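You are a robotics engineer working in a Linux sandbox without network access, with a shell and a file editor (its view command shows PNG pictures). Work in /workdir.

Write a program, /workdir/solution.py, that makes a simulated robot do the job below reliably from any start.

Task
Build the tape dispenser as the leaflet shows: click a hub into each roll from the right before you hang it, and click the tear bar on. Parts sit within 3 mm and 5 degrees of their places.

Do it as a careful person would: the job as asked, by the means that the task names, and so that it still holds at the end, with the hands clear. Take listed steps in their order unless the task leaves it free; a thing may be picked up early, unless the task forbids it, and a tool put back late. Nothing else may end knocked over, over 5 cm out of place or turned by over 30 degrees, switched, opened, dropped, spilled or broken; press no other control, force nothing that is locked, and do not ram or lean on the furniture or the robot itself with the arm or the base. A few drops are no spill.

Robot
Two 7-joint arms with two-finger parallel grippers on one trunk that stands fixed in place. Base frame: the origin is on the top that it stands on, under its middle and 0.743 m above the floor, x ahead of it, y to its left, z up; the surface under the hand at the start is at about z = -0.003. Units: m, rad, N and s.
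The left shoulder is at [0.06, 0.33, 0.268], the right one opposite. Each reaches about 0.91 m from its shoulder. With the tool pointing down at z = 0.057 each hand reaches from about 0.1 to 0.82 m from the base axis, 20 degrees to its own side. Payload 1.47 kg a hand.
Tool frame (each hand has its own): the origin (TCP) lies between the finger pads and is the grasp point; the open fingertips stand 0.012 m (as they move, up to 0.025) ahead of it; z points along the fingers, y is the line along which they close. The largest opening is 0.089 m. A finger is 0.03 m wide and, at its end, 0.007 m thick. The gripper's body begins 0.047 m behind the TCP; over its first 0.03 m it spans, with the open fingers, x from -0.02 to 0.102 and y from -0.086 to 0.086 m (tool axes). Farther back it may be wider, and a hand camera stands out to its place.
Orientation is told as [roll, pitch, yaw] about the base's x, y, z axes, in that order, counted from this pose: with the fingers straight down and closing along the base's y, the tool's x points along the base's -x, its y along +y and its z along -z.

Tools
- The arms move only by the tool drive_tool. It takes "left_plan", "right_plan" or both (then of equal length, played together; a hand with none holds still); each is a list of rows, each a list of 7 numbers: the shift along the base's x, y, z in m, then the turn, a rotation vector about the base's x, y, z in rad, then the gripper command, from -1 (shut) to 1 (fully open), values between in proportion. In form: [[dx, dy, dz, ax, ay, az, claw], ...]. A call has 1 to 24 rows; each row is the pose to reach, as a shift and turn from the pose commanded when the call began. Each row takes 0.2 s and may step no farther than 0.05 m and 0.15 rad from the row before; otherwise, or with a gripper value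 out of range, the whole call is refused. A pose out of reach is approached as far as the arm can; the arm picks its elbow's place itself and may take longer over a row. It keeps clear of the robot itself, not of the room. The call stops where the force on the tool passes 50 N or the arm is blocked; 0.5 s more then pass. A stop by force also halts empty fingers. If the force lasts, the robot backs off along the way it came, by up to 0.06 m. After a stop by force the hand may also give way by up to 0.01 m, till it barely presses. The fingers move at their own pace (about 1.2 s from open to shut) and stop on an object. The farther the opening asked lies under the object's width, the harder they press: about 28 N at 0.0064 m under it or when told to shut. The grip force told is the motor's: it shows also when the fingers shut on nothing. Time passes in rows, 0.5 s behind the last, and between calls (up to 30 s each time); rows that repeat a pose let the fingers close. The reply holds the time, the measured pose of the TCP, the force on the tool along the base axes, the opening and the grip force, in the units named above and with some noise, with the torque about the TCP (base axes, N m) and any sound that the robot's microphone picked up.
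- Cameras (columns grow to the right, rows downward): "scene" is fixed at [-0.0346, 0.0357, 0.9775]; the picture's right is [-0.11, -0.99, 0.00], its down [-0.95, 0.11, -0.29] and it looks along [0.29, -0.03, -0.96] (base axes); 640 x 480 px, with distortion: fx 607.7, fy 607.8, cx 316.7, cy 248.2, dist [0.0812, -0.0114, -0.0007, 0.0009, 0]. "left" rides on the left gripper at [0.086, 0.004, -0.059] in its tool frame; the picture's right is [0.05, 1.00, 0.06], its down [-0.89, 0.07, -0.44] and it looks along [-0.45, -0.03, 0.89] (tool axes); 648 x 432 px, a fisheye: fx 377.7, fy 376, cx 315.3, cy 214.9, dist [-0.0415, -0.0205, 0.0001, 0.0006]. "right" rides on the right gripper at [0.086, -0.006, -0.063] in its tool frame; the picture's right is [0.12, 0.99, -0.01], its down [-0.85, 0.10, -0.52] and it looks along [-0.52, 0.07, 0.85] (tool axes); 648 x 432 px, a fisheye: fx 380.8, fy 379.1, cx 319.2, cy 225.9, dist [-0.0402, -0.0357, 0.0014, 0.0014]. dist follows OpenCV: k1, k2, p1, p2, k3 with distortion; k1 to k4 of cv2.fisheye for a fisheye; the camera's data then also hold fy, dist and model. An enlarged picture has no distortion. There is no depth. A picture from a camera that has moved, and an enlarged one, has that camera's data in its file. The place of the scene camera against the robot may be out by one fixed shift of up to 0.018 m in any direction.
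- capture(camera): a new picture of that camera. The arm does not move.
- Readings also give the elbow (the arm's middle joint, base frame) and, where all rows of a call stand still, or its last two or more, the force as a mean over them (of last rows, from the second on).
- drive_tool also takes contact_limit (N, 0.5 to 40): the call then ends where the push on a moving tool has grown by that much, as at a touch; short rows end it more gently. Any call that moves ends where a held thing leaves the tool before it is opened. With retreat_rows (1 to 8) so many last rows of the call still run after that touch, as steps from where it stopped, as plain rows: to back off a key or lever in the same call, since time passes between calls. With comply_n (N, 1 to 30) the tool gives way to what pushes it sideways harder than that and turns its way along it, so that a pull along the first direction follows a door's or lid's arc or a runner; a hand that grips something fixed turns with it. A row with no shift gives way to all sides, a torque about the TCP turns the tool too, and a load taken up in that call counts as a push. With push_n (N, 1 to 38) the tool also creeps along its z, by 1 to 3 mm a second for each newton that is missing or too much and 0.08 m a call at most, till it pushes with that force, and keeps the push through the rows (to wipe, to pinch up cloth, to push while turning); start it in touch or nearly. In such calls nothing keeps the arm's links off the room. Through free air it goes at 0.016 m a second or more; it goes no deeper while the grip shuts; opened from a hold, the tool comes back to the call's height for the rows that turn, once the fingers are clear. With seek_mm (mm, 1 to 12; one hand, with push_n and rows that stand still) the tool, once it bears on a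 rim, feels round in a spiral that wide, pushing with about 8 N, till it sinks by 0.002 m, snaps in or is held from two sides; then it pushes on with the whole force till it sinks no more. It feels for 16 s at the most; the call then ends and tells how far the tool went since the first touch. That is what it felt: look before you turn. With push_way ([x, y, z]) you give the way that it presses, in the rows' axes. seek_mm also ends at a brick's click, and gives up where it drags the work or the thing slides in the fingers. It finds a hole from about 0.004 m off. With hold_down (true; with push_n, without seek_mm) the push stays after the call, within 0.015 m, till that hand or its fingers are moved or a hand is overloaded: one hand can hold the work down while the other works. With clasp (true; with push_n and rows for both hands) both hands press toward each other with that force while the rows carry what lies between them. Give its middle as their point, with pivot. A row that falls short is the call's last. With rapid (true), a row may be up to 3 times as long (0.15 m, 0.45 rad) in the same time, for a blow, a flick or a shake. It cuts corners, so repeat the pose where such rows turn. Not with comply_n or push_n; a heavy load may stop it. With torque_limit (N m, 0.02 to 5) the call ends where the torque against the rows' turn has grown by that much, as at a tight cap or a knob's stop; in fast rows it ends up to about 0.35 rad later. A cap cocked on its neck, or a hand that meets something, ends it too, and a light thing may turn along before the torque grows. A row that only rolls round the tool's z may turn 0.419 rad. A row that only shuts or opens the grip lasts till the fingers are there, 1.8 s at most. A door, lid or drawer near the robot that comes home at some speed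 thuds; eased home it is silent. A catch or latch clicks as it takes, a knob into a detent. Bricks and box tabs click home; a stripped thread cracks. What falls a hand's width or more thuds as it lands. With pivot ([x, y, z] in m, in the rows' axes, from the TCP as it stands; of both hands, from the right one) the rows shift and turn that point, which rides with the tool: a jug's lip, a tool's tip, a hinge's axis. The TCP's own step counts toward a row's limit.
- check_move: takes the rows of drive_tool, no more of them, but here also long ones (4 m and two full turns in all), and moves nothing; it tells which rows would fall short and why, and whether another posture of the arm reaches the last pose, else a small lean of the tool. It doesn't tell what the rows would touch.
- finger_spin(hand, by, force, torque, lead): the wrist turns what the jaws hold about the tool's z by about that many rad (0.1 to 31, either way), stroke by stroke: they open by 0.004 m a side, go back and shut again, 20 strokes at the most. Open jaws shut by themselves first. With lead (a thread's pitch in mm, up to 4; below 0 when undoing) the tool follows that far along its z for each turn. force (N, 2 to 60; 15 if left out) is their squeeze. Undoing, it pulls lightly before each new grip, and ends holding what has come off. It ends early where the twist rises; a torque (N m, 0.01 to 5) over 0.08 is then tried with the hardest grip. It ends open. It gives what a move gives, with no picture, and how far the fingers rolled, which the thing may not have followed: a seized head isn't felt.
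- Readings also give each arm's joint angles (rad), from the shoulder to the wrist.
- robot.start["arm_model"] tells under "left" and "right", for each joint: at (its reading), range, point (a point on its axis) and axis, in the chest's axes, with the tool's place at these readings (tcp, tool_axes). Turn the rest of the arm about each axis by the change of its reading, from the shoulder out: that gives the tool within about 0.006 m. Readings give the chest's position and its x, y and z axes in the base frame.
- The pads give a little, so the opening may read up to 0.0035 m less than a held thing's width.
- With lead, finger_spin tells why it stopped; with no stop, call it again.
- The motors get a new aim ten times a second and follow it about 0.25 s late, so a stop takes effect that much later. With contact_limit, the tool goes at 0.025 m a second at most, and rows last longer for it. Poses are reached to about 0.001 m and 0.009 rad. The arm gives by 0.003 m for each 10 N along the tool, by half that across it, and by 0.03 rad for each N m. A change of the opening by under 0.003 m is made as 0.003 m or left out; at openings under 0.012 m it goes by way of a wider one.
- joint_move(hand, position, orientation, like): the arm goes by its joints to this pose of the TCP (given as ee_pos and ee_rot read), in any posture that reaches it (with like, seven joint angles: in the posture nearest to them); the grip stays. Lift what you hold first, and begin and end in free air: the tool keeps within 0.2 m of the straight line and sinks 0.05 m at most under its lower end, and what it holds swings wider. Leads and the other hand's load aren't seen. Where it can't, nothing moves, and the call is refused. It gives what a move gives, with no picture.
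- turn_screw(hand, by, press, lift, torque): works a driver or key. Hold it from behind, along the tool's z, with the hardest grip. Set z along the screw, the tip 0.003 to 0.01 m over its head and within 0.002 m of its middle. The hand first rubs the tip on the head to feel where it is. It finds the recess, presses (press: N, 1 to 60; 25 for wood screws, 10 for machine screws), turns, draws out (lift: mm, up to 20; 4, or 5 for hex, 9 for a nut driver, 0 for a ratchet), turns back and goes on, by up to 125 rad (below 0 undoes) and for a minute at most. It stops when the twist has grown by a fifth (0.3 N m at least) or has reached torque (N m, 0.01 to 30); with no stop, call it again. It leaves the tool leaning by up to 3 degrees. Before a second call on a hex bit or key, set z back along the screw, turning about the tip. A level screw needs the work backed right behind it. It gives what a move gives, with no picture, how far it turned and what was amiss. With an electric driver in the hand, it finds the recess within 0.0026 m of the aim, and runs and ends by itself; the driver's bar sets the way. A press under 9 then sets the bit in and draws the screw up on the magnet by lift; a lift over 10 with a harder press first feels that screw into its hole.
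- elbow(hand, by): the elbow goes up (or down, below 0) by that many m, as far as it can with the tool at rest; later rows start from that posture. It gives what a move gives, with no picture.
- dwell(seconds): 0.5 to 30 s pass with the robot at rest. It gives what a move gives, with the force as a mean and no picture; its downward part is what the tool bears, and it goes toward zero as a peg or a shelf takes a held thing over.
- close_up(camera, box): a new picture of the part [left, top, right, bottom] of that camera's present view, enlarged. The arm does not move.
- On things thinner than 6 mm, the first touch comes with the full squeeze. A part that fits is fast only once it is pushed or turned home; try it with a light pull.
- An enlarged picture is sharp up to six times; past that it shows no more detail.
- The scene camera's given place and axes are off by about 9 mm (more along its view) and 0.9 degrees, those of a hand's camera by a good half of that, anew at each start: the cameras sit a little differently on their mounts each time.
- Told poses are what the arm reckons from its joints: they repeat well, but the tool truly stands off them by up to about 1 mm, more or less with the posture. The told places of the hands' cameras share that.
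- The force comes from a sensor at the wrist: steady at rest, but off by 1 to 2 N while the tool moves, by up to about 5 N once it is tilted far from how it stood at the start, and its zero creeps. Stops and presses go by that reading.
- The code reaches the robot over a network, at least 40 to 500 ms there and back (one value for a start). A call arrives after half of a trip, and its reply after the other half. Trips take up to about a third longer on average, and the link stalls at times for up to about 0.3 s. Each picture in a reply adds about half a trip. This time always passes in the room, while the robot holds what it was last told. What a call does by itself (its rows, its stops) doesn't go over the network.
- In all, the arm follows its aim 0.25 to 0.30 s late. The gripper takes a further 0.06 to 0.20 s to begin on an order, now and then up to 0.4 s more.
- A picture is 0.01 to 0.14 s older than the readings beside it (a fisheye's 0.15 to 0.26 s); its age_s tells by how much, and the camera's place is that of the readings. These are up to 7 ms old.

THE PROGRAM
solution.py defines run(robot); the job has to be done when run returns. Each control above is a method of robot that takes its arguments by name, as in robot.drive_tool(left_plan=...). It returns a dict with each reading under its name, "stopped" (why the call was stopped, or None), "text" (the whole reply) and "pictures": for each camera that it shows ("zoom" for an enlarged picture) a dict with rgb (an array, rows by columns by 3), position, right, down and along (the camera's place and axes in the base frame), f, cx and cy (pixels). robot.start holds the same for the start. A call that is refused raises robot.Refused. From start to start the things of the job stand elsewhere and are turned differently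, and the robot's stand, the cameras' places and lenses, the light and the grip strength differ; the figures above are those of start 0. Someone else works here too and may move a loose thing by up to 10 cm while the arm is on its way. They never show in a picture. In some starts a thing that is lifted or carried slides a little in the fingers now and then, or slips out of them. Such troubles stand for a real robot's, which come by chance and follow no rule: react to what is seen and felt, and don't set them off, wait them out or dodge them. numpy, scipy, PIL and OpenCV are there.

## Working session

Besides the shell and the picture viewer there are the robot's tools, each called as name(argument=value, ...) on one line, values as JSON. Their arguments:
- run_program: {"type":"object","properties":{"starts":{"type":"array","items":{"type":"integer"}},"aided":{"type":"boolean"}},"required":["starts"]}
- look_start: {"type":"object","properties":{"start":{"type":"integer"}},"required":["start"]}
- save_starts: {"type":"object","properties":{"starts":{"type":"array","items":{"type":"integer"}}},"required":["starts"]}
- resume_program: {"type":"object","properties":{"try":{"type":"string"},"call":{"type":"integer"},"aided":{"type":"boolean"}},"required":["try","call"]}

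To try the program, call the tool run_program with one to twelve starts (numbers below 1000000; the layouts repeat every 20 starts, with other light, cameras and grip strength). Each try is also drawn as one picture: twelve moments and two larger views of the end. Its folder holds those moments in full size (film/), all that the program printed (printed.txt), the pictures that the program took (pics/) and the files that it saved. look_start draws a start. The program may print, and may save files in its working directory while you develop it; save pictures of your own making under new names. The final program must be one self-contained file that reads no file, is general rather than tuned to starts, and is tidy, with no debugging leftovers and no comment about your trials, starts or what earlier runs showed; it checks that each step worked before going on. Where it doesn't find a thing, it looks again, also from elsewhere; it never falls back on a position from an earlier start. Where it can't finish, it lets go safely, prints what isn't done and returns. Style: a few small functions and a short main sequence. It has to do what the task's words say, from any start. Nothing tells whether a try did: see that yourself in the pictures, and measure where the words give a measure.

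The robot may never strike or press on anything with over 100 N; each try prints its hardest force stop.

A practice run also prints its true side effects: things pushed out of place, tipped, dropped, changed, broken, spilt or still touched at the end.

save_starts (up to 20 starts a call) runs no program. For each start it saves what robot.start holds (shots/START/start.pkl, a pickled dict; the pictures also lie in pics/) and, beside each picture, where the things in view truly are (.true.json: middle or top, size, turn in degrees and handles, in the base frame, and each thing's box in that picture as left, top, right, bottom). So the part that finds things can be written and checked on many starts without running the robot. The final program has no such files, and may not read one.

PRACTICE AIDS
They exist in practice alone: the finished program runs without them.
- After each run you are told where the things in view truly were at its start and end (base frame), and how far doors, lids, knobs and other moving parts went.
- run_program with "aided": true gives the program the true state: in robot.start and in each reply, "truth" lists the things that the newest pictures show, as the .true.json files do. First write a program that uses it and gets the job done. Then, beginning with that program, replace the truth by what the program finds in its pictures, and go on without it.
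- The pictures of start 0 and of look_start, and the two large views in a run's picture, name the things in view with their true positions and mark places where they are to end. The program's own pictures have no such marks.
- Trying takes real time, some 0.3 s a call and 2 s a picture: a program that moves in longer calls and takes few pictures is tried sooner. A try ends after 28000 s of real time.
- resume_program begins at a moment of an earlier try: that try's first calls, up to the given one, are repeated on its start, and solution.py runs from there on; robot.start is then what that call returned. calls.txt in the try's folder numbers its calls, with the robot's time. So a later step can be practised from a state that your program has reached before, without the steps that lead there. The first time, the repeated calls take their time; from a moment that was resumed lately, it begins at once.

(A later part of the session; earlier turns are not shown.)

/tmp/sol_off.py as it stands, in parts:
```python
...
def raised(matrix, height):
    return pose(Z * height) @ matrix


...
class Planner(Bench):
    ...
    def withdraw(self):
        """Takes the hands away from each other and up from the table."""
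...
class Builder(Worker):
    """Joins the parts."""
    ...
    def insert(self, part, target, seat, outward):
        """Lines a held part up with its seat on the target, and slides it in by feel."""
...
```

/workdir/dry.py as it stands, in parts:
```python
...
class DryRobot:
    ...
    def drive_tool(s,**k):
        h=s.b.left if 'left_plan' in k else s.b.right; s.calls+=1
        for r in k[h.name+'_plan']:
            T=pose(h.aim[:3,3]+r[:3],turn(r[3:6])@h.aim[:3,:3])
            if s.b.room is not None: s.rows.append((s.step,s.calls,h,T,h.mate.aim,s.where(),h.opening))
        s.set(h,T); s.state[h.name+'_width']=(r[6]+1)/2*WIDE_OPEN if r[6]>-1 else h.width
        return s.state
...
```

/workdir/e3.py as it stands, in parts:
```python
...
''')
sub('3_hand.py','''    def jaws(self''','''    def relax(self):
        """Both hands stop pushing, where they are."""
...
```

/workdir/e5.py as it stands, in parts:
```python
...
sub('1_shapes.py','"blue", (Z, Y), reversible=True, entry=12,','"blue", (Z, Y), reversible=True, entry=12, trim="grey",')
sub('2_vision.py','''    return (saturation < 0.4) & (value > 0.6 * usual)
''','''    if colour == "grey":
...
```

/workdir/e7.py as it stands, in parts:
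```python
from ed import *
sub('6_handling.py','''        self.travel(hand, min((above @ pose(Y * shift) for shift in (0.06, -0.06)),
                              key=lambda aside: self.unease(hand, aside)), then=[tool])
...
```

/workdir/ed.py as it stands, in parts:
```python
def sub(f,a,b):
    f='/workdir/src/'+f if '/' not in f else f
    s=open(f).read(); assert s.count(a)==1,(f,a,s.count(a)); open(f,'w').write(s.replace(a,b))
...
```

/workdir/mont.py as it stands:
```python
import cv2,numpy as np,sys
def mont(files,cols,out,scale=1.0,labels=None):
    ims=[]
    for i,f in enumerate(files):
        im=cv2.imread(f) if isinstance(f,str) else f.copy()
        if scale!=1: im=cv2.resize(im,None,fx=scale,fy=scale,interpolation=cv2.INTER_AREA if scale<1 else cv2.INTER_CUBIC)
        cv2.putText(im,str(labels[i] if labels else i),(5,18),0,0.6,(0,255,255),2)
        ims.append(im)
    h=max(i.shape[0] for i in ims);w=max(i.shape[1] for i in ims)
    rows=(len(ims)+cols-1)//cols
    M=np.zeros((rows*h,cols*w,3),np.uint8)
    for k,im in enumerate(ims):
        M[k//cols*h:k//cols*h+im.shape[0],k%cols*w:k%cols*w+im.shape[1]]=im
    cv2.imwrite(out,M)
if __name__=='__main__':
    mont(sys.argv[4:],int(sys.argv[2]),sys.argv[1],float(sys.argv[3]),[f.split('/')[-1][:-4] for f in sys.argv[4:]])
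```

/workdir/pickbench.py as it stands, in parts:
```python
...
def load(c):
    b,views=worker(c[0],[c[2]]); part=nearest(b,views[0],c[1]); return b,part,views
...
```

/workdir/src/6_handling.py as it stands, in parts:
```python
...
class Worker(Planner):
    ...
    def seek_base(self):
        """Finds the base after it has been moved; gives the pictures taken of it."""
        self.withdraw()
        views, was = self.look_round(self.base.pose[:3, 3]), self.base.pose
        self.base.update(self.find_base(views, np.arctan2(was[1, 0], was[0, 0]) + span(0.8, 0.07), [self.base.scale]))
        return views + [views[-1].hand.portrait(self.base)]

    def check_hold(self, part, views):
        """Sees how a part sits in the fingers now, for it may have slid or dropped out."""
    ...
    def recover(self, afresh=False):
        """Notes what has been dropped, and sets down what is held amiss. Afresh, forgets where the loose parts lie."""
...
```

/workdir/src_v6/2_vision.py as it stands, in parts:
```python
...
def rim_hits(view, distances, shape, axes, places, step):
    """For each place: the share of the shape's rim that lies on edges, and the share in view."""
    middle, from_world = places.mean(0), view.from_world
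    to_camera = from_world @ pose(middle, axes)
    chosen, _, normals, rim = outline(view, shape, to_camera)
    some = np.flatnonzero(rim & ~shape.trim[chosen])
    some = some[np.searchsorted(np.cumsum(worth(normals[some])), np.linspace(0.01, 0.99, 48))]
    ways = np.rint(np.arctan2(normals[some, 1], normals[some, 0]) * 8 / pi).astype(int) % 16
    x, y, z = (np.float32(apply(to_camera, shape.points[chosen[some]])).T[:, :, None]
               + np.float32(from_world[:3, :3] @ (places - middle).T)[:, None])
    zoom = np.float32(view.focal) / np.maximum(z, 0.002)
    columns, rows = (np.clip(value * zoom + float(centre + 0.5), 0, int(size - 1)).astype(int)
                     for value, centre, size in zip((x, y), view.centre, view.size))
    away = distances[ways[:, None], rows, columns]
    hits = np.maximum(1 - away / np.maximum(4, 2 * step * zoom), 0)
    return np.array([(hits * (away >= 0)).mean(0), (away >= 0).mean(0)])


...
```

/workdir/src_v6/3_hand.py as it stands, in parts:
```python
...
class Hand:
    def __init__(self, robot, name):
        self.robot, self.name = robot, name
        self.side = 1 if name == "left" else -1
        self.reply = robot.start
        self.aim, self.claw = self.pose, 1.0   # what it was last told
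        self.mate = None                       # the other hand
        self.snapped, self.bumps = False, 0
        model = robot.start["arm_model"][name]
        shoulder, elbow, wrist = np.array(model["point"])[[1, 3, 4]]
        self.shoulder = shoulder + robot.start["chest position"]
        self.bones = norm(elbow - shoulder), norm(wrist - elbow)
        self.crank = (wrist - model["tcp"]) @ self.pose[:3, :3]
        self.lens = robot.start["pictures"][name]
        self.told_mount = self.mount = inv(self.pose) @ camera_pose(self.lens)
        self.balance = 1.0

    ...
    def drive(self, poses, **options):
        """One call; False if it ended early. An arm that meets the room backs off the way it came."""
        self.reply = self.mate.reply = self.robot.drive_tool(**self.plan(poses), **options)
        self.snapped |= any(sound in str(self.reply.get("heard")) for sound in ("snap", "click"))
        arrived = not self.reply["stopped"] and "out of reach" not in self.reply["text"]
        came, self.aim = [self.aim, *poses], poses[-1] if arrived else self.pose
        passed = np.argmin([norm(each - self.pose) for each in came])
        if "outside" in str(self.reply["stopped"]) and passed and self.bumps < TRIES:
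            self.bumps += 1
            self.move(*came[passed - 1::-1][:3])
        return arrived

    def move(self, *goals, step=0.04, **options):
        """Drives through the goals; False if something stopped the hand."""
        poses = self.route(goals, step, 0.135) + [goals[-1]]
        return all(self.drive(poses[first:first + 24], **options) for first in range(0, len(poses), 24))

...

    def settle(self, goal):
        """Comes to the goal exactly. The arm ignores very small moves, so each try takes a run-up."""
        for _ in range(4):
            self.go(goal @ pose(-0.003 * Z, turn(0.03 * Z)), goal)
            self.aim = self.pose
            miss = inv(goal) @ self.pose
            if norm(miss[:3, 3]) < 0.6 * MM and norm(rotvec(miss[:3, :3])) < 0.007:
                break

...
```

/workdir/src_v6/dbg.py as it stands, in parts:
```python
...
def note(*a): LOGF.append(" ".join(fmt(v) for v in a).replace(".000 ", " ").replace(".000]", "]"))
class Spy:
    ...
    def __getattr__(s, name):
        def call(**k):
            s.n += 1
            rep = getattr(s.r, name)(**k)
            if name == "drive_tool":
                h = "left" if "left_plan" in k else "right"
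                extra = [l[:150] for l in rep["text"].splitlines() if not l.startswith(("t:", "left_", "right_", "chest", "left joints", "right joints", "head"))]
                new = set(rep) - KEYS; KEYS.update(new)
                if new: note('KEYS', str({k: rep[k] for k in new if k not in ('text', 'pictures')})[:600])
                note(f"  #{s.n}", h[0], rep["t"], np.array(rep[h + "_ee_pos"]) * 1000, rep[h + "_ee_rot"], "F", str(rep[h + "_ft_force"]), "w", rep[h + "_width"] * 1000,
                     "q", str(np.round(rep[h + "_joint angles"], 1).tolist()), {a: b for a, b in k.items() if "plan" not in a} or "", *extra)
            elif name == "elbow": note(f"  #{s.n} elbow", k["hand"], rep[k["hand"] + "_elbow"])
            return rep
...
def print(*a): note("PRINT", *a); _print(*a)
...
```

```bash
cd /workdir; cat src/t_run.py; cat resume.py; cat build.sh; cat ed.py; grep -n "q \[" runs/035_start123/log.txt | sed -n '1,12p' | cut -c1-170
```

```text
def run(robot):
    b = Builder(robot)
    def cap(h, tag):
        p = robot.capture(camera=h.name)["pictures"][h.name]; cv2.imwrite(f"room_{tag}.png", p["rgb"][..., ::-1]); pickle.dump({k: v for k, v in p.items() if k != "rgb"}, open(f"room_{tag}.pkl", "wb"))
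    def jm(h, goal):
        q = h.read("joint angles"); bearing = np.arctan2(*(goal[:3, 3] - 0.3 * goal[:3, 2] - h.shoulder)[1::-1])
        like = [bearing, q[1], 0, q[3], 0, q[5], q[6]]
        t = h.reply["t"]
        h.reply = robot.joint_move(hand=h.name, position=goal[:3, 3].tolist(), orientation=Rotation.from_matrix(goal[:3, :3] @ DOWN).as_euler("xyz").tolist(), like=[float(x) for x in like])
        note("JM", h.name, q, "->", h.read("joint angles"), h.read("elbow"), (h.pose - goal)[:3, 3] * 1000, h.reply["t"] - t, h.reply["stopped"])
    for h in b.hands: jm(h, raised(h.pose, 0.3 - h.pose[2, 3]))
    jm(b.right, pose([0.33, -0.25, 0.3], turn(Z * -0.4) @ DOWN))
    for k, (x, y) in enumerate([(0.36, 0.1), (0.22, 0.08)]):
        b.left.move(pose([x, y, 0.4], turn(X * -1.35) @ turn(Z * 0.0) @ turn(Y * 0.75) @ DOWN)); cap(b.left, f"l{k}")
    b.left.move(pose([0.36, 0.4, 0.3], turn(Z * 0.6) @ DOWN))
    for k, (x, y) in enumerate([(0.36, 0.03), (0.24, 0.03)]):
        b.right.move(pose([x, y, 0.4], turn(X * 1.35) @ turn(Y * 0.6) @ DOWN)); cap(b.right, f"r{k}")
"""usage: resume.py run call skip [extra.py]  -> dev build that goes on from that call"""
import sys,pickle,base64,subprocess
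run,call,skip=sys.argv[1],int(sys.argv[2]),int(sys.argv[3])
V=pickle.load(open(f'runs/{run}/views.pkl','rb')); log=open(f'runs/{run}/log.txt').read()
after=[v for v in V if v['call']>call]; v=after[0] if after and '--next' in sys.argv else [v for v in V if v['call']<=call][-1]
H={w['hand']:(w['told'],w['mount'],w['balance']) for w in V}
l=[x for x in log.splitlines() if x.startswith('leaflet ')][-1].split()
st=base64.b64encode(pickle.dumps((H,v['state'],v['room'],float(l[1])>float(l[2]),pickle.load(open(f'shots/{int(run.split("start")[1])%20}/start.pkl','rb'))['arm_model']))).decode()
open('/tmp/res.py','w').write(f'''
import pickle, base64
RH, RSTATE, RROOM, RYEL, RARM = pickle.loads(base64.b64decode("{st}"))
_b0 = Builder.__init__
def _b1(b, robot):
    robot.start = dict(robot.start, pictures={{n: robot.capture(camera=n)["pictures"][n] for n in ("left", "right")}})
    _b0(b, robot); b.room = RROOM; P = []
    for h in b.hands: h.told_mount, h.mount, h.balance = RH[h.name]; h.claw = -1.0 if h.read("grasp_force") > 5 else min(1.0, 2 * h.opening / WIDE_OPEN - 1)
    K = [BASE, LEAFLET, PLATE, ROLLER, BAR, HUB, YELLOW, SILVER, *WITH_HUB.values()]
    for name, k, scale, po, carrier in RSTATE:
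        p = Part(K[k]); p.scale = scale; P.append(p); p.put(po, {{None: None, "left": b.left, "right": b.right, "base": P[0]}}[carrier]); p.grip = (p.kind.grips or [None])[0]
    b.base, b.leaflet, *b.parts = P
Builder.__init__ = _b1
Builder.survey = lambda b: (YELLOW, SILVER) if RYEL else (SILVER, YELLOW)
_att, _cnt = Builder.attempt, [0]
def _att1(b, *a):
    _cnt[0] += 1
    if not 1 < _cnt[0] <= {skip} + 1: return _att(b, *a)
Builder.attempt = _att1
''')
subprocess.run(['./build.sh','/tmp/res.py',*[a for a in sys.argv[4:] if a[0]!='-']])
#!/bin/bash
# usage: build.sh extra files...   (dev build with logging)
cat src/[1-9]_*.py "$@" src/dbg.py > solution.py
def sub(f,a,b):
    f='/workdir/src/'+f if '/' not in f else f
    s=open(f).read(); assert s.count(a)==1,(f,a,s.count(a)); open(f,'w').write(s.replace(a,b))
def between(f,a,e,new):
    f='/workdir/src/'+f if '/' not in f else f
    s=open(f).read(); assert s.count(a)==1,(f,a,s.count(a)); i=s.index(a); j=s.index(e,i+len(a)) if e else len(s); open(f,'w').write(s[:i]+new+s[j:])
2:  #1 r 1.3 [501 -109.3 300.3] [-0.002 0 0.002] F [-0.1, 0.1, -0.1] w 88.7 q [0.2, 0.0, 0.3, 1.8, -0.0, 1.3, -2.7] 
3:  #2 r 3.2 [359.7 -39.8 299.8] [-0.003 0.049 -0.035] F [-0.1, 0.0, 0.0] w 88.7 q [0.3, -0.2, 0.4, 2.0, 0.1, 1.3, -2.4] 
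5:  #4 r 5.7 [309.1 -119.5 300.2] [-0.045 0.394 -0.129] F [-0.1, 0.0, 0.1] w 88.7 q [0.2, -0.3, 0.3, 2.1, 0.3, 1.7, -2.6] 
7:  #6 r 8.3 [359.5 -260.1 299.3] [-0.106 0.388 -0.281] F [-0.2, -0.1, 0.0] w 88.7 q [0.1, -0.2, 0.1, 2.1, 0.1, 1.7, -2.7] 
11:  #8 l 10.5 [368.9 279.4 304.6] [0 0 -0.002] F [0.0, 0.0, -0.1] w 88.7 q [0.8, -0.7, -0.5, 2.3, -0.3, 1.4, -2.7] 
14:  #11 l 15.5 [358.9 40.2 300.4] [0.005 0.051 0.044] F [0.3, 0.2, 0.2] w 88.7 q [0.7, -0.2, 0.1, 2.0, 0.0, 1.3, -2.4] 
16:  #13 l 18 [309.6 120.1 300.4] [0.05 0.396 0.131] F [0.4, -0.2, 0.2] w 88.7 q [0.6, -0.2, -0.1, 2.1, 0.2, 1.7, -2.5] 
18:  #15 l 20.7 [359.6 260.6 299.9] [0.103 0.387 0.279] F [0.6, -0.3, 0.1] w 88.7 q [0.5, -0.3, -0.3, 2.1, 0.0, 1.7, -2.7] 
25:  #17 l 35 [389.8 290.7 291.6] [0.033 0.14 0.801] F [0.5, 0.1, 0.5] w 88.7 q [0.3, -0.4, -0.2, 2.2, 0.0, 1.4, -2.2] 
28:  #19 r 38.3 [239.9 -150 290.9] [-0.159 0.101 -0.075] F [-0.1, 0.0, 0.3] w 88.7 q [0.3, -0.7, 0.4, 2.4, 0.2, 1.6, -2.5] 
121:  #32 l 104.4 [390 290.6 291.4] [0.03 0.136 0.799] F [0.3, -0.3, 0.4] w 84.8 q [0.3, -0.4, -0.2, 2.2, -0.0, 1.4, -2.2] 
122:  #33 l 106.9 [411.1 234.4 140.7] [-0.002 0 1.25] F [0.1, 0.1, 0.3] w 84.8 q [0.3, -0.2, -0.1, 2.6, -0.0, 0.8, -1.6] 
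```

```bash
cd /workdir; cat > /tmp/e.py <<'E'
import sys; sys.path.insert(0,'/workdir')
from ed import *
sub('3_hand.py','''        self.snapped, self.bumps = False, 0
''','''        self.snapped = False                   # whether a click has been heard
        self.cramped = False                   # whether the arm has come to a joint's stop or to the trunk
        self.bumps = 0
''')
sub('3_hand.py','''        arrived = not self.reply["stopped"]''','''        self.cramped |= any(reason in self.reply["text"] for reason in ("at its end", "robot's body"))
        arrived = not self.reply["stopped"]''')
sub('3_hand.py','''    def settle(self, goal):''','''    def unwind(self):
        """Brings a cramped arm back to an easy posture, upright and higher up."""
        place = (self.aim[:3, 3] + (0.33, 0.2 * self.side, 0.42)) / 2
        self.move(raised(self.aim, 0.05))
        with suppress(self.robot.Refused):
            self.reply = self.mate.reply = self.robot.joint_move(
                hand=self.name, position=place.tolist(), orientation=[0, 0, pi], like=[0, -0.5, 0, 2.2, 0, 1.4, 0])
        self.aim, self.cramped = self.pose, False

    def settle(self, goal):''')
sub('6_handling.py','''        self.withdraw()
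        for part in self.parts:
            if part.carrier in self.hands and''','''        self.withdraw()
        for hand in self.hands:
            if hand.cramped:
                hand.unwind()
        for part in self.parts:
            if part.carrier in self.hands and''')
sub('2_vision.py','''    some = np.flatnonzero(rim & ~shape.trim[chosen])
''','''    some = np.flatnonzero(rim & ~shape.trim[chosen])
    if not len(some):
        return 0
''')
sub('dbg.py','''            elif name == "elbow":''','''            elif name == "joint_move": h = k["hand"]; note(f"  #{s.n} JM", h, rep["t"], np.array(rep[h + "_ee_pos"]) * 1000, rep[h + "_ee_rot"], rep[h + "_joint angles"], rep[h + "_width"], rep["stopped"])
            elif name == "elbow":''')
E
python3 /tmp/e.py; cat > /tmp/x.py <<'E'
_b2 = Builder.__init__
def _b3(b, robot):
    _b2(b, robot); b.right.cramped = True; b.recover()
Builder.__init__ = _b3
E
python3 resume.py 035_start129 454 9 /tmp/x.py --next
```

```text
(no output)
```

```bash
cd /workdir; cat off.py | head -60; cat dry.py
```

```text
"""offline harness"""
import os; os.environ['OMP_NUM_THREADS']='1'; os.environ['OPENBLAS_NUM_THREADS']='1'
import glob,pickle,json,sys,time,types
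import numpy as np, cv2
cv2.setNumThreads(1)
np.set_printoptions(precision=3,suppress=True,linewidth=200)
src=''.join(open(f).read() for f in sorted(glob.glob('/workdir/src/[1-9]_*.py')))
open('/tmp/sol_off.py','w').write(src)
sys.path.insert(0,'/tmp')
import sol_off as S
from sol_off import *
from mont import mont
def fmt(v):
    if isinstance(v,(float,np.floating)): return f"{v:.3f}"
    if isinstance(v,(np.ndarray,list,tuple)): return "["+" ".join(fmt(x) for x in v)+"]"
    return str(v)
QUIET=[False]
S.note=lambda *a: None if QUIET[0] else print(' '.join(fmt(v) for v in a))
class FakeRobot:
    def __init__(s,n): s.start=pickle.load(open(f'/workdir/shots/{n%20}/start.pkl','rb'))
def truth(n):
    T={}
    for f in glob.glob(f'/workdir/shots/{n}/pics/*.true.json'):
        for t in json.load(open(f))['things']: T[(t['name'],tuple(t['centre']) if 'centre' in t else None)]=t
    return list(T.values())
def loadrun(run,told=False,only=None):
    n=int(run.split('start')[1]); b=Bench(FakeRobot(n))
    V=pickle.load(open(f'/workdir/runs/{run}/views.pkl','rb'))
    files=sorted(glob.glob(f'/workdir/runs/{run}/pics/*zoom.png'))
    views=[]
    for i,(v,f) in enumerate(zip(V,files)):
        h=b.left if v['hand']=='left' else b.right
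        h.told_mount=v['told']; h.balance=v.get('balance',1.0); h.mount=v['told'] if told else v['mount']
        if only is not None and i not in only: views.append(None); continue
        h.reply=dict(h.reply); h.reply[h.name+'_width']=v['opening']
        w=View(dict(v['pic'],rgb=cv2.imread(f)[...,::-1]),h); w.grippers=v.get('grippers') or [apply(w.tool,gripper(round(v['opening']/MM)).triangles)]; w.rec=v; w.index=i
        views.append(w)
    return b,views
def setstate(b,view):
    K=[BASE,LEAFLET,PLATE,ROLLER,BAR,HUB,YELLOW,SILVER,*WITH_HUB.values()]; P=[]
    for name,k,scale,po,carrier in view.rec['state']: p=Part(K[k]); p.scale=scale; p.put(po); p.held=carrier; P.append(p)
    b.base,b.leaflet,*b.parts=P; b.room=view.rec.get('room')
def draw(view,items,up=1,screens=None):
    """items: (shape,to_camera)"""
    im=np.uint8(np.clip(view.image,0,255))[...,::-1].copy()
    im=np.uint8(255*(im/255)**0.7)
    if up!=1: im=cv2.resize(im,None,fx=up,fy=up,interpolation=cv2.INTER_CUBIC)
    for shape,tc in items:
        _,px,nr,rim=outline(view,shape,tc,np.zeros((0,3,3)) if screens is None else screens)
        for p,n,r in zip(px,nr,rim):
            q=(p+.5)*up-.5
            cv2.circle(im,tuple(np.int32(q*16)),10,(0,255,0) if r else (255,0,255),-1,cv2.LINE_AA,4)
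    return im
def drawall(b,view,up=1):
    return draw(view,[(p.kind.shape,view.from_world@p.sized()) for p in b.known()],up)
def load6(n):
    import dat
    L,T=dat.load(f'006_start{n}'); b=Bench(FakeRobot(n)); views=[]
    for e in L:
        h=b.left if e['hand']=='left' else b.right
"""kinematics-only dry run of the planner"""
from off import *
from multiprocessing import Pool
class Refused(Exception): pass
class DryRobot:
    Refused=Refused
    def __init__(s,n):
        s.start=dict(FakeRobot(n).start); s.state={k:v for k,v in s.start.items() if k.startswith(('left','right'))}; s.state.update(stopped=None,text=''); s.rows=[]; s.calls=0; s.step='survey'
    def set(s,h,T):
        e,_,q=h.arm(T); s.state=dict(s.state)
        s.state.update({h.name+'_ee_pos':T[:3,3],h.name+'_ee_rot':Rotation.from_matrix(T[:3,:3]@DOWN).as_euler('xyz'),h.name+'_elbow':e,h.name+'_joint angles':[0]*6+[q]})
    def drive_tool(s,**k):
        h=s.b.left if 'left_plan' in k else s.b.right; s.calls+=1
        for r in k[h.name+'_plan']:
            T=pose(h.aim[:3,3]+r[:3],turn(r[3:6])@h.aim[:3,:3])
            if s.b.room is not None: s.rows.append((s.step,s.calls,h,T,h.mate.aim,s.where(),h.opening))
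        s.set(h,T); s.state[h.name+'_width']=(r[6]+1)/2*WIDE_OPEN if r[6]>-1 else h.width
        return s.state
    def where(s):
        f=sys._getframe(); n=[]
        while f: n.append(f.f_code.co_name); f=f.f_back
        return '/'.join(x for x in n[::-1] if x in('park','meet','pick','insert','withdraw','hand_over','finish','survey'))
Hand.portrait=lambda *a:0
class Dry(Builder):
    def survey(b):
        for hand in b.hands:
            T=pose((0.36,hand.side*.26,.3),turn(Y*.4)@turn(Z*hand.side*.26)@DOWN); b.left.robot.set(hand,T); hand.aim=T
        for hand in b.hands: hand.reply=hand.robot.state
        for hand in b.hands: b.travel(hand, b.vantage(hand, apply(b.room, np.array([-0.26, 0.27 * hand.side, 0]))))
        return b.order
    def sight(b,*a): pass
    def compare(b,*a): pass
    def align(b,*a): pass
    def look_at(b,*a): return [0]
    def inspect(b,*a): pass
    def review(b,*a): pass
    def press(b,h,*a): h.snapped=True; return True
    def grasp(b,hand,part,grip): b.log.append(hand.name[0].upper()+part.name.split()[-1][:3]+str(round(grip.width))); hand.width=grip.width*b.unit; super().grasp(hand,part,grip)
    def choose(b,options):
        r=super().choose(options); b.costs.append((b.left.robot.step,round(cheapest(options),1))); return r
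Hand.portrait=lambda *a:None
Part.lose=lambda p:p.put(p.pose if p.carrier is None else raised(p.pose,.02))
def scene(n,seed):
    rng=np.random.default_rng(seed*20+n); R=DryRobot(n); b=R.b=Dry(R); b.costs=[]; b.log=[]; T=truth(n); sc=true_scale(T)
    W=pose() if not seed else pose((.3+rng.uniform(-.02,.02),rng.uniform(-.04,.04),0),turn(Z*rng.uniform(-.12,.12)))@pose((-.3,0,0))
    P=lambda t,d=0,dz=0: W@pose(np.array(t['centre'])+dz*Z,turn(Z*np.radians(t['yaw']+d)))
    get=lambda k:[t for t in T if k in t['name'] and 'tray' not in t['name']]
    for p in [b.base,*b.parts]: p.scale=sc
    ba=get('base')[0]; b.base.put(P(ba,0 if not seed else rng.uniform(0,360),ba['foot_top_z'][0]+.018*sc-ba['centre'][2]))
    b.leaflet.put(P(get('leaflet')[0])@pose(axes=turn(X*pi/3)))
    room = pose(b.leaflet.pose[:3, 3], turn(swing(Y, b.leaflet.pose[:3, 0] * (-1, -1, 0))))
    b.room = room @ pose(apply(inv(room) @ b.base.sized(), -BASE_HEIGHT * MM * Z) * (0, 1, 1))
    for kind,k in ((PLATE,'plate'),(BAR,'bar'),(ROLLER,'roller'),(YELLOW,'yellow'),(SILVER,'silver'),(HUB,'hub')):
        for p,t in zip(b.spare(kind),get(k)):
            Q=P(t,90*kind.round)
            if kind is HUB and Q[:3,0]@b.room[:3,1]<0: Q=Q@HALF_TURN
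            if kind is BAR and t['tilt']>45: Q=Q@pose(axes=turn(X*pi/2*rng.choice([1,-1])))
            p.put(Q)
    b.order=[YELLOW,SILVER][::rng.choice([1,-1])]
    return b
def cupboard(b,h,T):
    e,w,_=h.arm(T); ax=direction(np.cross(e-h.shoulder,w-e))
    pts=apply(inv(b.room),np.vstack([e+.065*ax,e-.065*ax,np.linspace(e,w,5),apply(T,np.linspace(-.1*Z,-.3*Z,4))]))
    return norm(np.c_[excess(-.2,pts[:,0]),excess(pts[:,1],-.59),excess(.355,pts[:,2])],axis=1).min()-.05
def one(a,full=False):
    n,seed=a; QUIET[0]=not full; b=scene(n,seed); R=b.left.robot; out=[]; t0=time.time()
    S.Builder=lambda r:b
    def nt(*a):
        if a[0]=='STEP': R.step=a[1]
        if full: print(*[fmt(x) for x in a])
    S.note=nt; S.print=lambda *a: out.append(R.step+':'+' '.join(a))
    S.run(R); w={}
    for step,c,h,T,M,where,op in R.rows:
        e,wr,q=h.arm(T); dense=lambda h,T:np.vstack([np.linspace(h.shoulder,h.arm(T)[0],6),np.linspace(*h.arm(T)[:2],8),apply(T,np.linspace(-.1*Z,-.3*Z,5))])
        g=apply(T,gripper(round(op/MM)).points[::3])
        m=dict(cup=cupboard(b,h,T),stretch=norm(wr-h.shoulder),q7=3.14-abs(q),arms=cdist(dense(h,T),dense(h.mate,M)).min(),own=cdist([h.shoulder[:2]],g[:,:2]).min(),oth=cdist([h.mate.shoulder[:2]],g[:,:2]).min(),
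               pole=norm(g[g[:,2]<.15,:2],axis=1).min(initial=1),leaf=LEAFLET.shape.distance(apply(inv(b.leaflet.pose),g)))
        for k,v in m.items():
            if k not in w or v<w[k][0]: w[k]=(v,step,h.name[0],where,c)
    lim=dict(cup=.015,stretch=.14,q7=.15,arms=.15,own=.078,oth=.09,leaf=.012,pole=.075)
    s=f"{n}/{seed} rows {len(R.rows)} {time.time()-t0:.0f}s {' '.join(x for x in b.log[5:] if 'bar' not in x)} "+' '.join(f"{st[-12:]}={c}" for st,c in b.costs if c>5)+''.join(f"\n   {n}/{seed} {k} {v[0]:.3f} {v[1:]}" for k,v in w.items() if v[0]<lim[k])
    s+=''.join('\n   !! '+o[:110] for o in dict.fromkeys(out) if 'is built' not in o)
    return (s,b) if full else s
if __name__=='__main__':
    seeds=eval(sys.argv[1]) if len(sys.argv)>1 else [0]; ns=eval(sys.argv[2]) if len(sys.argv)>2 else range(20)
    with Pool(os.cpu_count()) as p:
        for s in p.imap(one,[(n,s) for s in seeds for n in ns]): print(s)
```

```bash
cd /workdir; sed -i 's/def press(b,h,\*a): h.snapped=True; return True/def press(b,part,*a): part.carrier.snapped=True; return True/' dry.py; python3 resume.py 035_start129 477 9 /tmp/x.py --next; sed -n '475,480p' runs/035_start129/calls.txt | cut -c1-120
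```

```text
475 883.1 s elbow
476 884.0 s elbow
477 884.8 s elbow
478 884.9 s close_up
479 885.0 s close_up
480 892.3 s drive_tool
```

resume_program(try="035_start129", call=477)

```text
start 129: the program ran to its end; ended at 991 s after 114 calls; force stops 0; side effects: td roll yellow is still touched; picture: runs/036_start129/film.png
truly, at the start (base frame, m): tape dispenser base middle [0.193, 0.109, 0.015], turned -149.0 degrees; side plate middle [0.493, 0.305, 0.034], turned 60.0 degrees; side plate middle [0.469, 0.241, 0.034], turned 61.0 degrees; side plate middle [0.444, 0.221, 0.034], turned 60.0 degrees; side plate middle [0.42, 0.179, 0.034], turned 60.0 degrees; guide roller middle [0.381, 0.286, 0.013], turned 150.0 degrees; silver reflective tape roll middle [0.227, -0.133, 0.036], turned -31.0 degrees; yellow reflective tape roll middle [0.13, -0.074, 0.036], turned -31.0 degrees; tear bar middle [0.339, 0.314, 0.011], turned -133.0 degrees; tape hub middle [0.175, -0.22, 0.023], turned -31.0 degrees; tape hub middle [0.079, -0.16, 0.023], turned -31.0 degrees; tape dispenser leaflet middle [0.532, -0.022, 0.124], turned -121.0 degrees; small orange t-shirt middle [0.545, 0.588, 0.027], its own corners (two of the hem, then the upper outer ends) [[0.466, 0.616, -0.002], [0.534, 0.598, -0.003], [0.532, 0.475, -0.004], [0.532, 0.68, -0.004]], the middle of its top edge [0.598, 0.526, 0.0], 20% lying open; ironing tub middle [0.612, 0.535, 0.028], turned -120.0 degrees; dispenser parts tray middle [0.402, 0.274, 0.004], turned -120.0 degrees; small orange t-shirt middle [0.687, 0.489, 0.026], its own corners (two of the hem, then the upper outer ends) [[0.657, 0.496, -0.003], [0.676, 0.476, -0.004], [0.701, 0.384, -0.004], [0.726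, 0.583, -0.003]], the middle of its top edge [0.739, 0.493, -0.003], 21% lying open
truly, at the end (base frame, m): tape dispenser base middle [0.193, 0.109, 0.015], turned -149.0 degrees; side plate middle [0.195, 0.067, 0.035], turned 31.0 degrees; side plate middle [0.16, 0.045, 0.035], turned -149.0 degrees; side plate middle [0.265, 0.11, 0.035], turned -149.0 degrees; side plate middle [0.231, 0.089, 0.035], turned -149.0 degrees; guide roller middle [0.178, 0.136, 0.03], turned 121.0 degrees; silver reflective tape roll middle [0.25, 0.102, 0.057], turned 121.0 degrees; yellow reflective tape roll middle [0.205, 0.088, 0.411], turned -89.0 degrees; tear bar middle [0.156, 0.17, 0.023], turned 32.0 degrees; tape hub middle [0.248, 0.101, 0.057], turned -59.0 degrees; tape hub middle [0.203, 0.087, 0.411], turned -87.0 degrees; dispenser parts tray middle [0.402, 0.274, 0.004], turned -120.0 degrees; small orange t-shirt middle [0.545, 0.588, 0.027], its own corners (two of the hem, then the upper outer ends) [[0.466, 0.616, -0.002], [0.534, 0.598, -0.003], [0.532, 0.475, -0.004], [0.532, 0.68, -0.004]], the middle of its top edge [0.598, 0.526, 0.0], 20% lying open; ironing tub middle [0.612, 0.535, 0.028], turned -120.0 degrees; small orange t-shirt middle [0.687, 0.489, 0.026], its own corners (two of the hem, then the upper outer ends) [[0.657, 0.496, -0.003], [0.676, 0.476, -0.004], [0.701, 0.384, -0.004], [0.726, 0.583, -0.003]], the middle of its top edge [0.739, 0.493, -0.003], 21% lying open
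Setback: the right hand did not arrive: out of reach.
Setback: the right hand did not arrive: out of reach.
Setback: the right hand did not arrive: out of reach.
Setback: the right hand did not arrive: out of reach.
Setback: the right hand did not arrive: out of reach.
Setback: the right hand did not arrive: out of reach.
Setback: the right hand did not arrive: out of reach.
Setback: the right hand did not arrive: out of reach.
Setback: the right hand did not arrive: out of reach.
Setback: the right hand did not arrive: out of reach.
Setback: the right hand did not arrive: out of reach.
Setback: the right hand did not arrive: out of reach.
Not done: yellow roll
Setback: the right hand did not arrive: out of reach.
Setback: the right hand did not arrive: out of reach.
Setback: the right hand did not arrive: out of reach.
Setback: the right hand did not arrive: out of reach.
Setback: the right hand did not arrive: out of reach.
Setback: the right hand did not arrive: out of reach.
Setback: the right hand did not arrive: out of reach.
Setback: the right hand did not arrive: out of reach.
Setback: the right hand did not arrive: out of reach.
Setback: the right hand did not arrive: out of reach.
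Setback: the right hand did not arrive: out of reach.
Setback: the right hand did not arrive: out of reach.
real 1202 cpu 17
```

```bash
cd /workdir; head -30 runs/036_start129/log.txt | sed -E 's/F \[[^]]*\]//; s/right hand out of reach, approached as far as the arm can//' | cut -c1-240 | grep -v "^  view\|^fits\|^compare\|KEYS"; sed -n '478,495p' runs/036_start129/calls.txt | cut -c1-250
```

```text
  #3 r 886.1 [177.8 54.4 169.3] [-0.525 -0.007 -2.58]  w 76.8 q [2.9, -0.6, -1.7, 2.1, 3.0, -0.7, -2.4] 
  #4 r 887.5 [178 54 219.1] [-0.525 -0.007 -2.58]  w 76.8 q [2.8, -0.6, -1.5, 2.0, 2.9, -0.8, -2.3] 
STEP side plate 1
STEP side plate 2
STEP side plate 3
STEP side plate 4
STEP guide roller
STEP tear bar
STEP hub of the silver roll
STEP silver roll
STEP hub of the yellow roll
STEP yellow roll
chose 0.032 right [0.177 0.056 0.063] [-0.007 0.011 0] -2.59
chose 1.84 left [0.34 0.29 0.212] [-0.338 0.318 0] -1.7
  #6 l 889.7 [340.5 290.4 211.6] [-0.288 -0.369 -1.64]  w 88.8 q [-0.5, -0.4, 0.4, 2.4, 0.4, 1.5, 1.1] 
  #7 elbow left [0.019 0.282 0.559]
  #8 elbow left [0.019 0.282 0.559]
  #9 elbow left [0.019 0.282 0.559]
  #10 r 893.3 [178.1 74.4 211.8] [-0.436 -0.002 -2.58]  w 76.8 q [3.1, -0.6, -1.6, 1.9, 2.7, -0.9, -2.1]  : row 2 (row 2: joint 1 at its end (1 is at the shoulder); short by 0.004 m and 0.017 rad)
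PRINT Setback: the right hand did not arrive: out of reach.
  #11 r 894.5 [178 74.4 211.4] [-0.436 -0.002 -2.58]  w 76.8 q [3.1, -0.6, -1.6, 1.9, 2.7, -0.9, -2.1] 
  #12 r 895.6 [177.9 74.5 261.4] [-0.436 -0.002 -2.58]  w 76.8 q [3.0, -0.7, -1.5, 1.8, 2.7, -1.0, -2.0] 
chose 0.282 right [0.177 0.056 0.063] [-0.007 0.011 0] -2.59
  #14 r 896.7 [178.9 76 259.4] [-0.428 -0.005 -2.58]  w 76.8 q [3.1, -0.6, -1.6, 1.8, 2.8, -1.0, -2.2]  : row 2 (row 2: joint 1 at its end (1 is at the shoulder); short by 0.03 m and 0.105 rad)
PRINT Setback: the right hand did not arrive: out of reach.
  #15 r 897.8 [178.5 76 259.5] [-0.428 -0.005 -2.58]  w 76.8 q [3.1, -0.6, -1.6, 1.8, 2.8, -1.0, -2.2] 
  #16 r 898.8 [178.7 76.3 303.3] [-0.431 -0.002 -2.59]  w 76.8 q [3.1, -0.5, -1.5, 1.7, 2.8, -1.1, -2.2]  : row 2 (row 2: joint 1 at its end (1 is at the shoulder); short by 0.006 m and 0.0 rad)
478 884.9 s capture
479 885.0 s capture
480 886.1 s drive_tool
481 887.5 s drive_tool
482 889.7 s drive_tool
483 890.6 s elbow
484 891.5 s elbow
485 892.3 s elbow
486 893.3 s drive_tool
487 894.5 s drive_tool
488 895.6 s drive_tool
489 896.7 s drive_tool
490 897.8 s drive_tool
491 898.8 s drive_tool
492 899.9 s drive_tool
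493 901.1 s drive_tool
494 902.0 s drive_tool
495 903.2 s drive_tool
```

```bash
cd /workdir; cat > solution.py <<'E'
import numpy as np
def run(robot):
    def jm(p,o,like):
        try:
            k=dict(like=like) if like else {}
            r=robot.joint_move(hand="right",position=p,orientation=o,**k); print("OK",p,o,like,r["t"],r["right_ee_pos"],r["right_joint angles"],r["right_width"],r["stopped"]); return True
        except robot.Refused as e: print("REF",p,o,like,str(e)[:400])
    robot.drive_tool(right_plan=[[0,0,.04*k,0,0,0,-1] for k in (1,2,3)])
    L=[0,-0.5,0,2.2,0,1.4,0]
    for a in [([0.254,-0.073,0.3],[0,0,3.14],L),([0.33,-0.2,0.32],[0,0,3.14],L),([0.33,-0.3,0.35],[0,0,3.14],L),([0.33,-0.2,0.32],[0,0,3.14],None)]:
        if jm(*a): break
E
```

```text
(no output)
```

resume_program(try="035_start129", call=477)

```text
start 129: the program ran to its end; ended at 888 s after 5 calls; force stops 0; side effects: td roll yellow is still touched; picture: runs/037_start129/film.png
truly, at the start (base frame, m): tape dispenser base middle [0.193, 0.109, 0.015], turned -149.0 degrees; side plate middle [0.493, 0.305, 0.034], turned 60.0 degrees; side plate middle [0.469, 0.241, 0.034], turned 61.0 degrees; side plate middle [0.444, 0.221, 0.034], turned 60.0 degrees; side plate middle [0.42, 0.179, 0.034], turned 60.0 degrees; guide roller middle [0.381, 0.286, 0.013], turned 150.0 degrees; silver reflective tape roll middle [0.227, -0.133, 0.036], turned -31.0 degrees; yellow reflective tape roll middle [0.13, -0.074, 0.036], turned -31.0 degrees; tear bar middle [0.339, 0.314, 0.011], turned -133.0 degrees; tape hub middle [0.175, -0.22, 0.023], turned -31.0 degrees; tape hub middle [0.079, -0.16, 0.023], turned -31.0 degrees; tape dispenser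 leaflet middle [0.532, -0.022, 0.124], turned -121.0 degrees; small orange t-shirt middle [0.545, 0.588, 0.027], its own corners (two of the hem, then the upper outer ends) [[0.466, 0.616, -0.002], [0.534, 0.598, -0.003], [0.532, 0.475, -0.004], [0.532, 0.68, -0.004]], the middle of its top edge [0.598, 0.526, 0.0], 20% lying open; ironing tub middle [0.612, 0.535, 0.028], turned -120.0 degrees; dispenser parts tray middle [0.402, 0.274, 0.004], turned -120.0 degrees; small orange t-shirt middle [0.687, 0.489, 0.026], its own corners (two of the hem, then the upper outer ends) [[0.657, 0.496, -0.003], [0.676, 0.476, -0.004], [0.701, 0.384, -0.004], [0.726, 0.583, -0.003]], the middle of its top edge [0.739, 0.493, -0.003], 21% lying open
truly, at the end (base frame, m): tape dispenser base middle [0.193, 0.109, 0.015], turned -149.0 degrees; side plate middle [0.195, 0.067, 0.035], turned 31.0 degrees; side plate middle [0.16, 0.045, 0.035], turned -149.0 degrees; side plate middle [0.265, 0.11, 0.035], turned -149.0 degrees; side plate middle [0.231, 0.089, 0.035], turned -149.0 degrees; guide roller middle [0.178, 0.136, 0.03], turned 121.0 degrees; silver reflective tape roll middle [0.25, 0.102, 0.057], turned 121.0 degrees; yellow reflective tape roll middle [0.335, -0.2, 0.314], turned 89.0 degrees; tear bar middle [0.156, 0.17, 0.023], turned 32.0 degrees; tape hub middle [0.248, 0.101, 0.057], turned -59.0 degrees; tape hub middle [0.333, -0.2, 0.314], turned 89.0 degrees; dispenser parts tray middle [0.402, 0.274, 0.004], turned -120.0 degrees; tape dispenser leaflet middle [0.532, -0.022, 0.124], turned -121.0 degrees; reflective tape tray middle [0.151, -0.15, 0.009], turned -121.0 degrees
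REF [0.254, -0.073, 0.3] [0, 0, 3.14] [0, -0.5, 0, 2.2, 0, 1.4, 0] it found no way there; nothing moved
REF [0.33, -0.2, 0.32] [0, 0, 3.14] [0, -0.5, 0, 2.2, 0, 1.4, 0] it found no way there; nothing moved
REF [0.33, -0.3, 0.35] [0, 0, 3.14] [0, -0.5, 0, 2.2, 0, 1.4, 0] it found no way there; nothing moved
OK [0.33, -0.2, 0.32] [0, 0, 3.14] None 887.9 [0.3302, -0.2004, 0.3201] [2.121, -0.581, -1.126, 1.93, 2.62, -1.492, -2.03] 0.0768 None
```

```bash
cd /workdir; cat > /tmp/q.py <<'E'
import glob,re,numpy as np,pickle
np.set_printoptions(precision=3,suppress=True,linewidth=200)
m=pickle.load(open('shots/0/start.pkl','rb'))['arm_model']['right']
for k in m: print(k,np.array(m[k]).round(3).tolist())
n=0
for f in sorted(glob.glob('runs/0[23]*/log.txt')):
    Q={'l':[],'r':[]}
    for l in open(f):
        g=re.match(r'  #(\d+) ([lr]) .* q (\[[^]]*\])',l)
        if g: Q[g[2]].append([int(g[1])]+eval(g[3]))
    if len(Q['l'])<100: continue
    n+=1
    for h,q in Q.items():
        q=np.array(q)
        a=[(nm,int(c.sum()),int(q[c][0,0])) for nm,c in (('q6<0',q[:,6]<-0.05),('|q5|>2.2',abs(q[:,5])>2.2),('|q1|>2.2',abs(q[:,1])>2.2),('|q3|>2.3',abs(q[:,3])>2.3),('q2<-1.3',q[:,2]<-1.3)) if c.any()]
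        if a: print(f[5:-8],h,a)
print(n)
E
python3 /tmp/q.py
```

```text
at [1.136, -0.482, -0.658, 2.188, -0.294, 1.357, -2.541]
range [[-3.054, 3.054], [-2.025, 2.059], [-3.054, 3.054], [-0.052, 3.159], [-3.054, 3.054], [-1.658, 3.107], [-3.054, 3.054]]
point [[0.06, -0.33, 0.0], [0.06, -0.33, 0.0], [0.003, -0.453, 0.26], [0.047, -0.434, 0.279], [0.349, -0.254, 0.278], [0.349, -0.254, 0.278], [0.412, -0.211, 0.181]]
axis [[0.0, 0.0, 1.0], [-0.907, 0.421, 0.0], [-0.196, -0.421, 0.886], [-0.489, 0.825, 0.284], [0.806, 0.552, -0.213], [-0.565, 0.825, 0.001], [-0.001, 0.0, -1.0]]Traceback (most recent call last):
  File "/tmp/q.py", line 4, in <module>
    for k in m: print(k,np.array(m[k]).round(3).tolist())
                        ~~~~~~~~~~~~~~~~~~~~^^^
numpy._core._exceptions._UFuncOutputCastingError: Cannot cast ufunc 'multiply' output from dtype('float64') to dtype('bool') with casting rule 'same_kind'
```

```bash
cd /workdir; sed -i 's/^for k in m:.*/print([(k,m[k]) for k in m if k not in ("at","range","point","axis")])/' /tmp/q.py; python3 /tmp/q.py
```

```text
[('slides', [False, False, False, False, False, False, False]), ('tcp', [0.4117, -0.2111, 0.0315]), ('tool_axes', [[-1.0, 0.0007, 0.001], [0.0007, 1.0, 0.0003], [-0.001, 0.0003, -1.0]])]
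021_start0 l [('|q5|>2.2', 3, 225)]
021_start0 r [('q2<-1.3', 1, 320)]
021_start10 l [('|q5|>2.2', 3, 250)]
024_start21 l [('|q5|>2.2', 12, 231)]
024_start22 l [('|q5|>2.2', 4, 337)]
024_start23 r [('|q5|>2.2', 38, 388)]
024_start26 l [('|q1|>2.2', 73, 261), ('|q3|>2.3', 46, 248)]
024_start26 r [('|q5|>2.2', 2, 292)]
024_start49 r [('|q5|>2.2', 6, 322)]
031_start32 l [('|q5|>2.2', 2, 257)]
031_start34 l [('|q5|>2.2', 1, 503)]
031_start34 r [('q6<0', 1, 435)]
031_start35 l [('|q5|>2.2', 5, 241)]
031_start35 r [('q2<-1.3', 1, 396)]
031_start38 l [('|q5|>2.2', 41, 294)]
031_start38 r [('|q1|>2.2', 70, 21), ('|q3|>2.3', 82, 10)]
031_start41 l [('|q5|>2.2', 17, 293)]
031_start69 l [('|q1|>2.2', 69, 280), ('|q3|>2.3', 92, 268)]
032_start28 l [('|q5|>2.2', 2, 232)]
032_start31 l [('|q5|>2.2', 1, 334)]
032_start39 l [('|q5|>2.2', 1, 258)]
032_start39 r [('q2<-1.3', 1, 294)]
032_start44 r [('|q5|>2.2', 44, 254)]
033_start100 l [('|q5|>2.2', 2, 351)]
033_start105 l [('q6<0', 5, 324)]
033_start107 l [('|q5|>2.2', 1, 500)]
033_start107 r [('|q5|>2.2', 23, 606)]
033_start110 l [('|q5|>2.2', 5, 409)]
033_start117 l [('|q1|>2.2', 8, 591), ('|q3|>2.3', 29, 577)]
033_start117 r [('|q5|>2.2', 21, 305)]
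034_start101 l [('|q5|>2.2', 18, 304)]
034_start103 l [('q2<-1.3', 1, 486)]
034_start106 r [('|q5|>2.2', 7, 321), ('q2<-1.3', 2, 71)]
034_start109 l [('|q1|>2.2', 17, 280), ('|q3|>2.3', 48, 280)]
034_start112 r [('q2<-1.3', 1, 338)]
035_start123 r [('|q5|>2.2', 81, 246)]
035_start124 r [('|q5|>2.2', 34, 257)]
035_start127 l [('|q5|>2.2', 3, 389)]
035_start127 r [('q2<-1.3', 12, 246)]
035_start128 l [('|q5|>2.2', 4, 241)]
035_start129 l [('|q1|>2.2', 36, 275), ('|q3|>2.3', 52, 280)]
035_start129 r [('q6<0', 59, 450), ('|q5|>2.2', 62, 407), ('|q1|>2.2', 59, 450)]
035_start132 l [('|q5|>2.2', 2, 257)]
43
```

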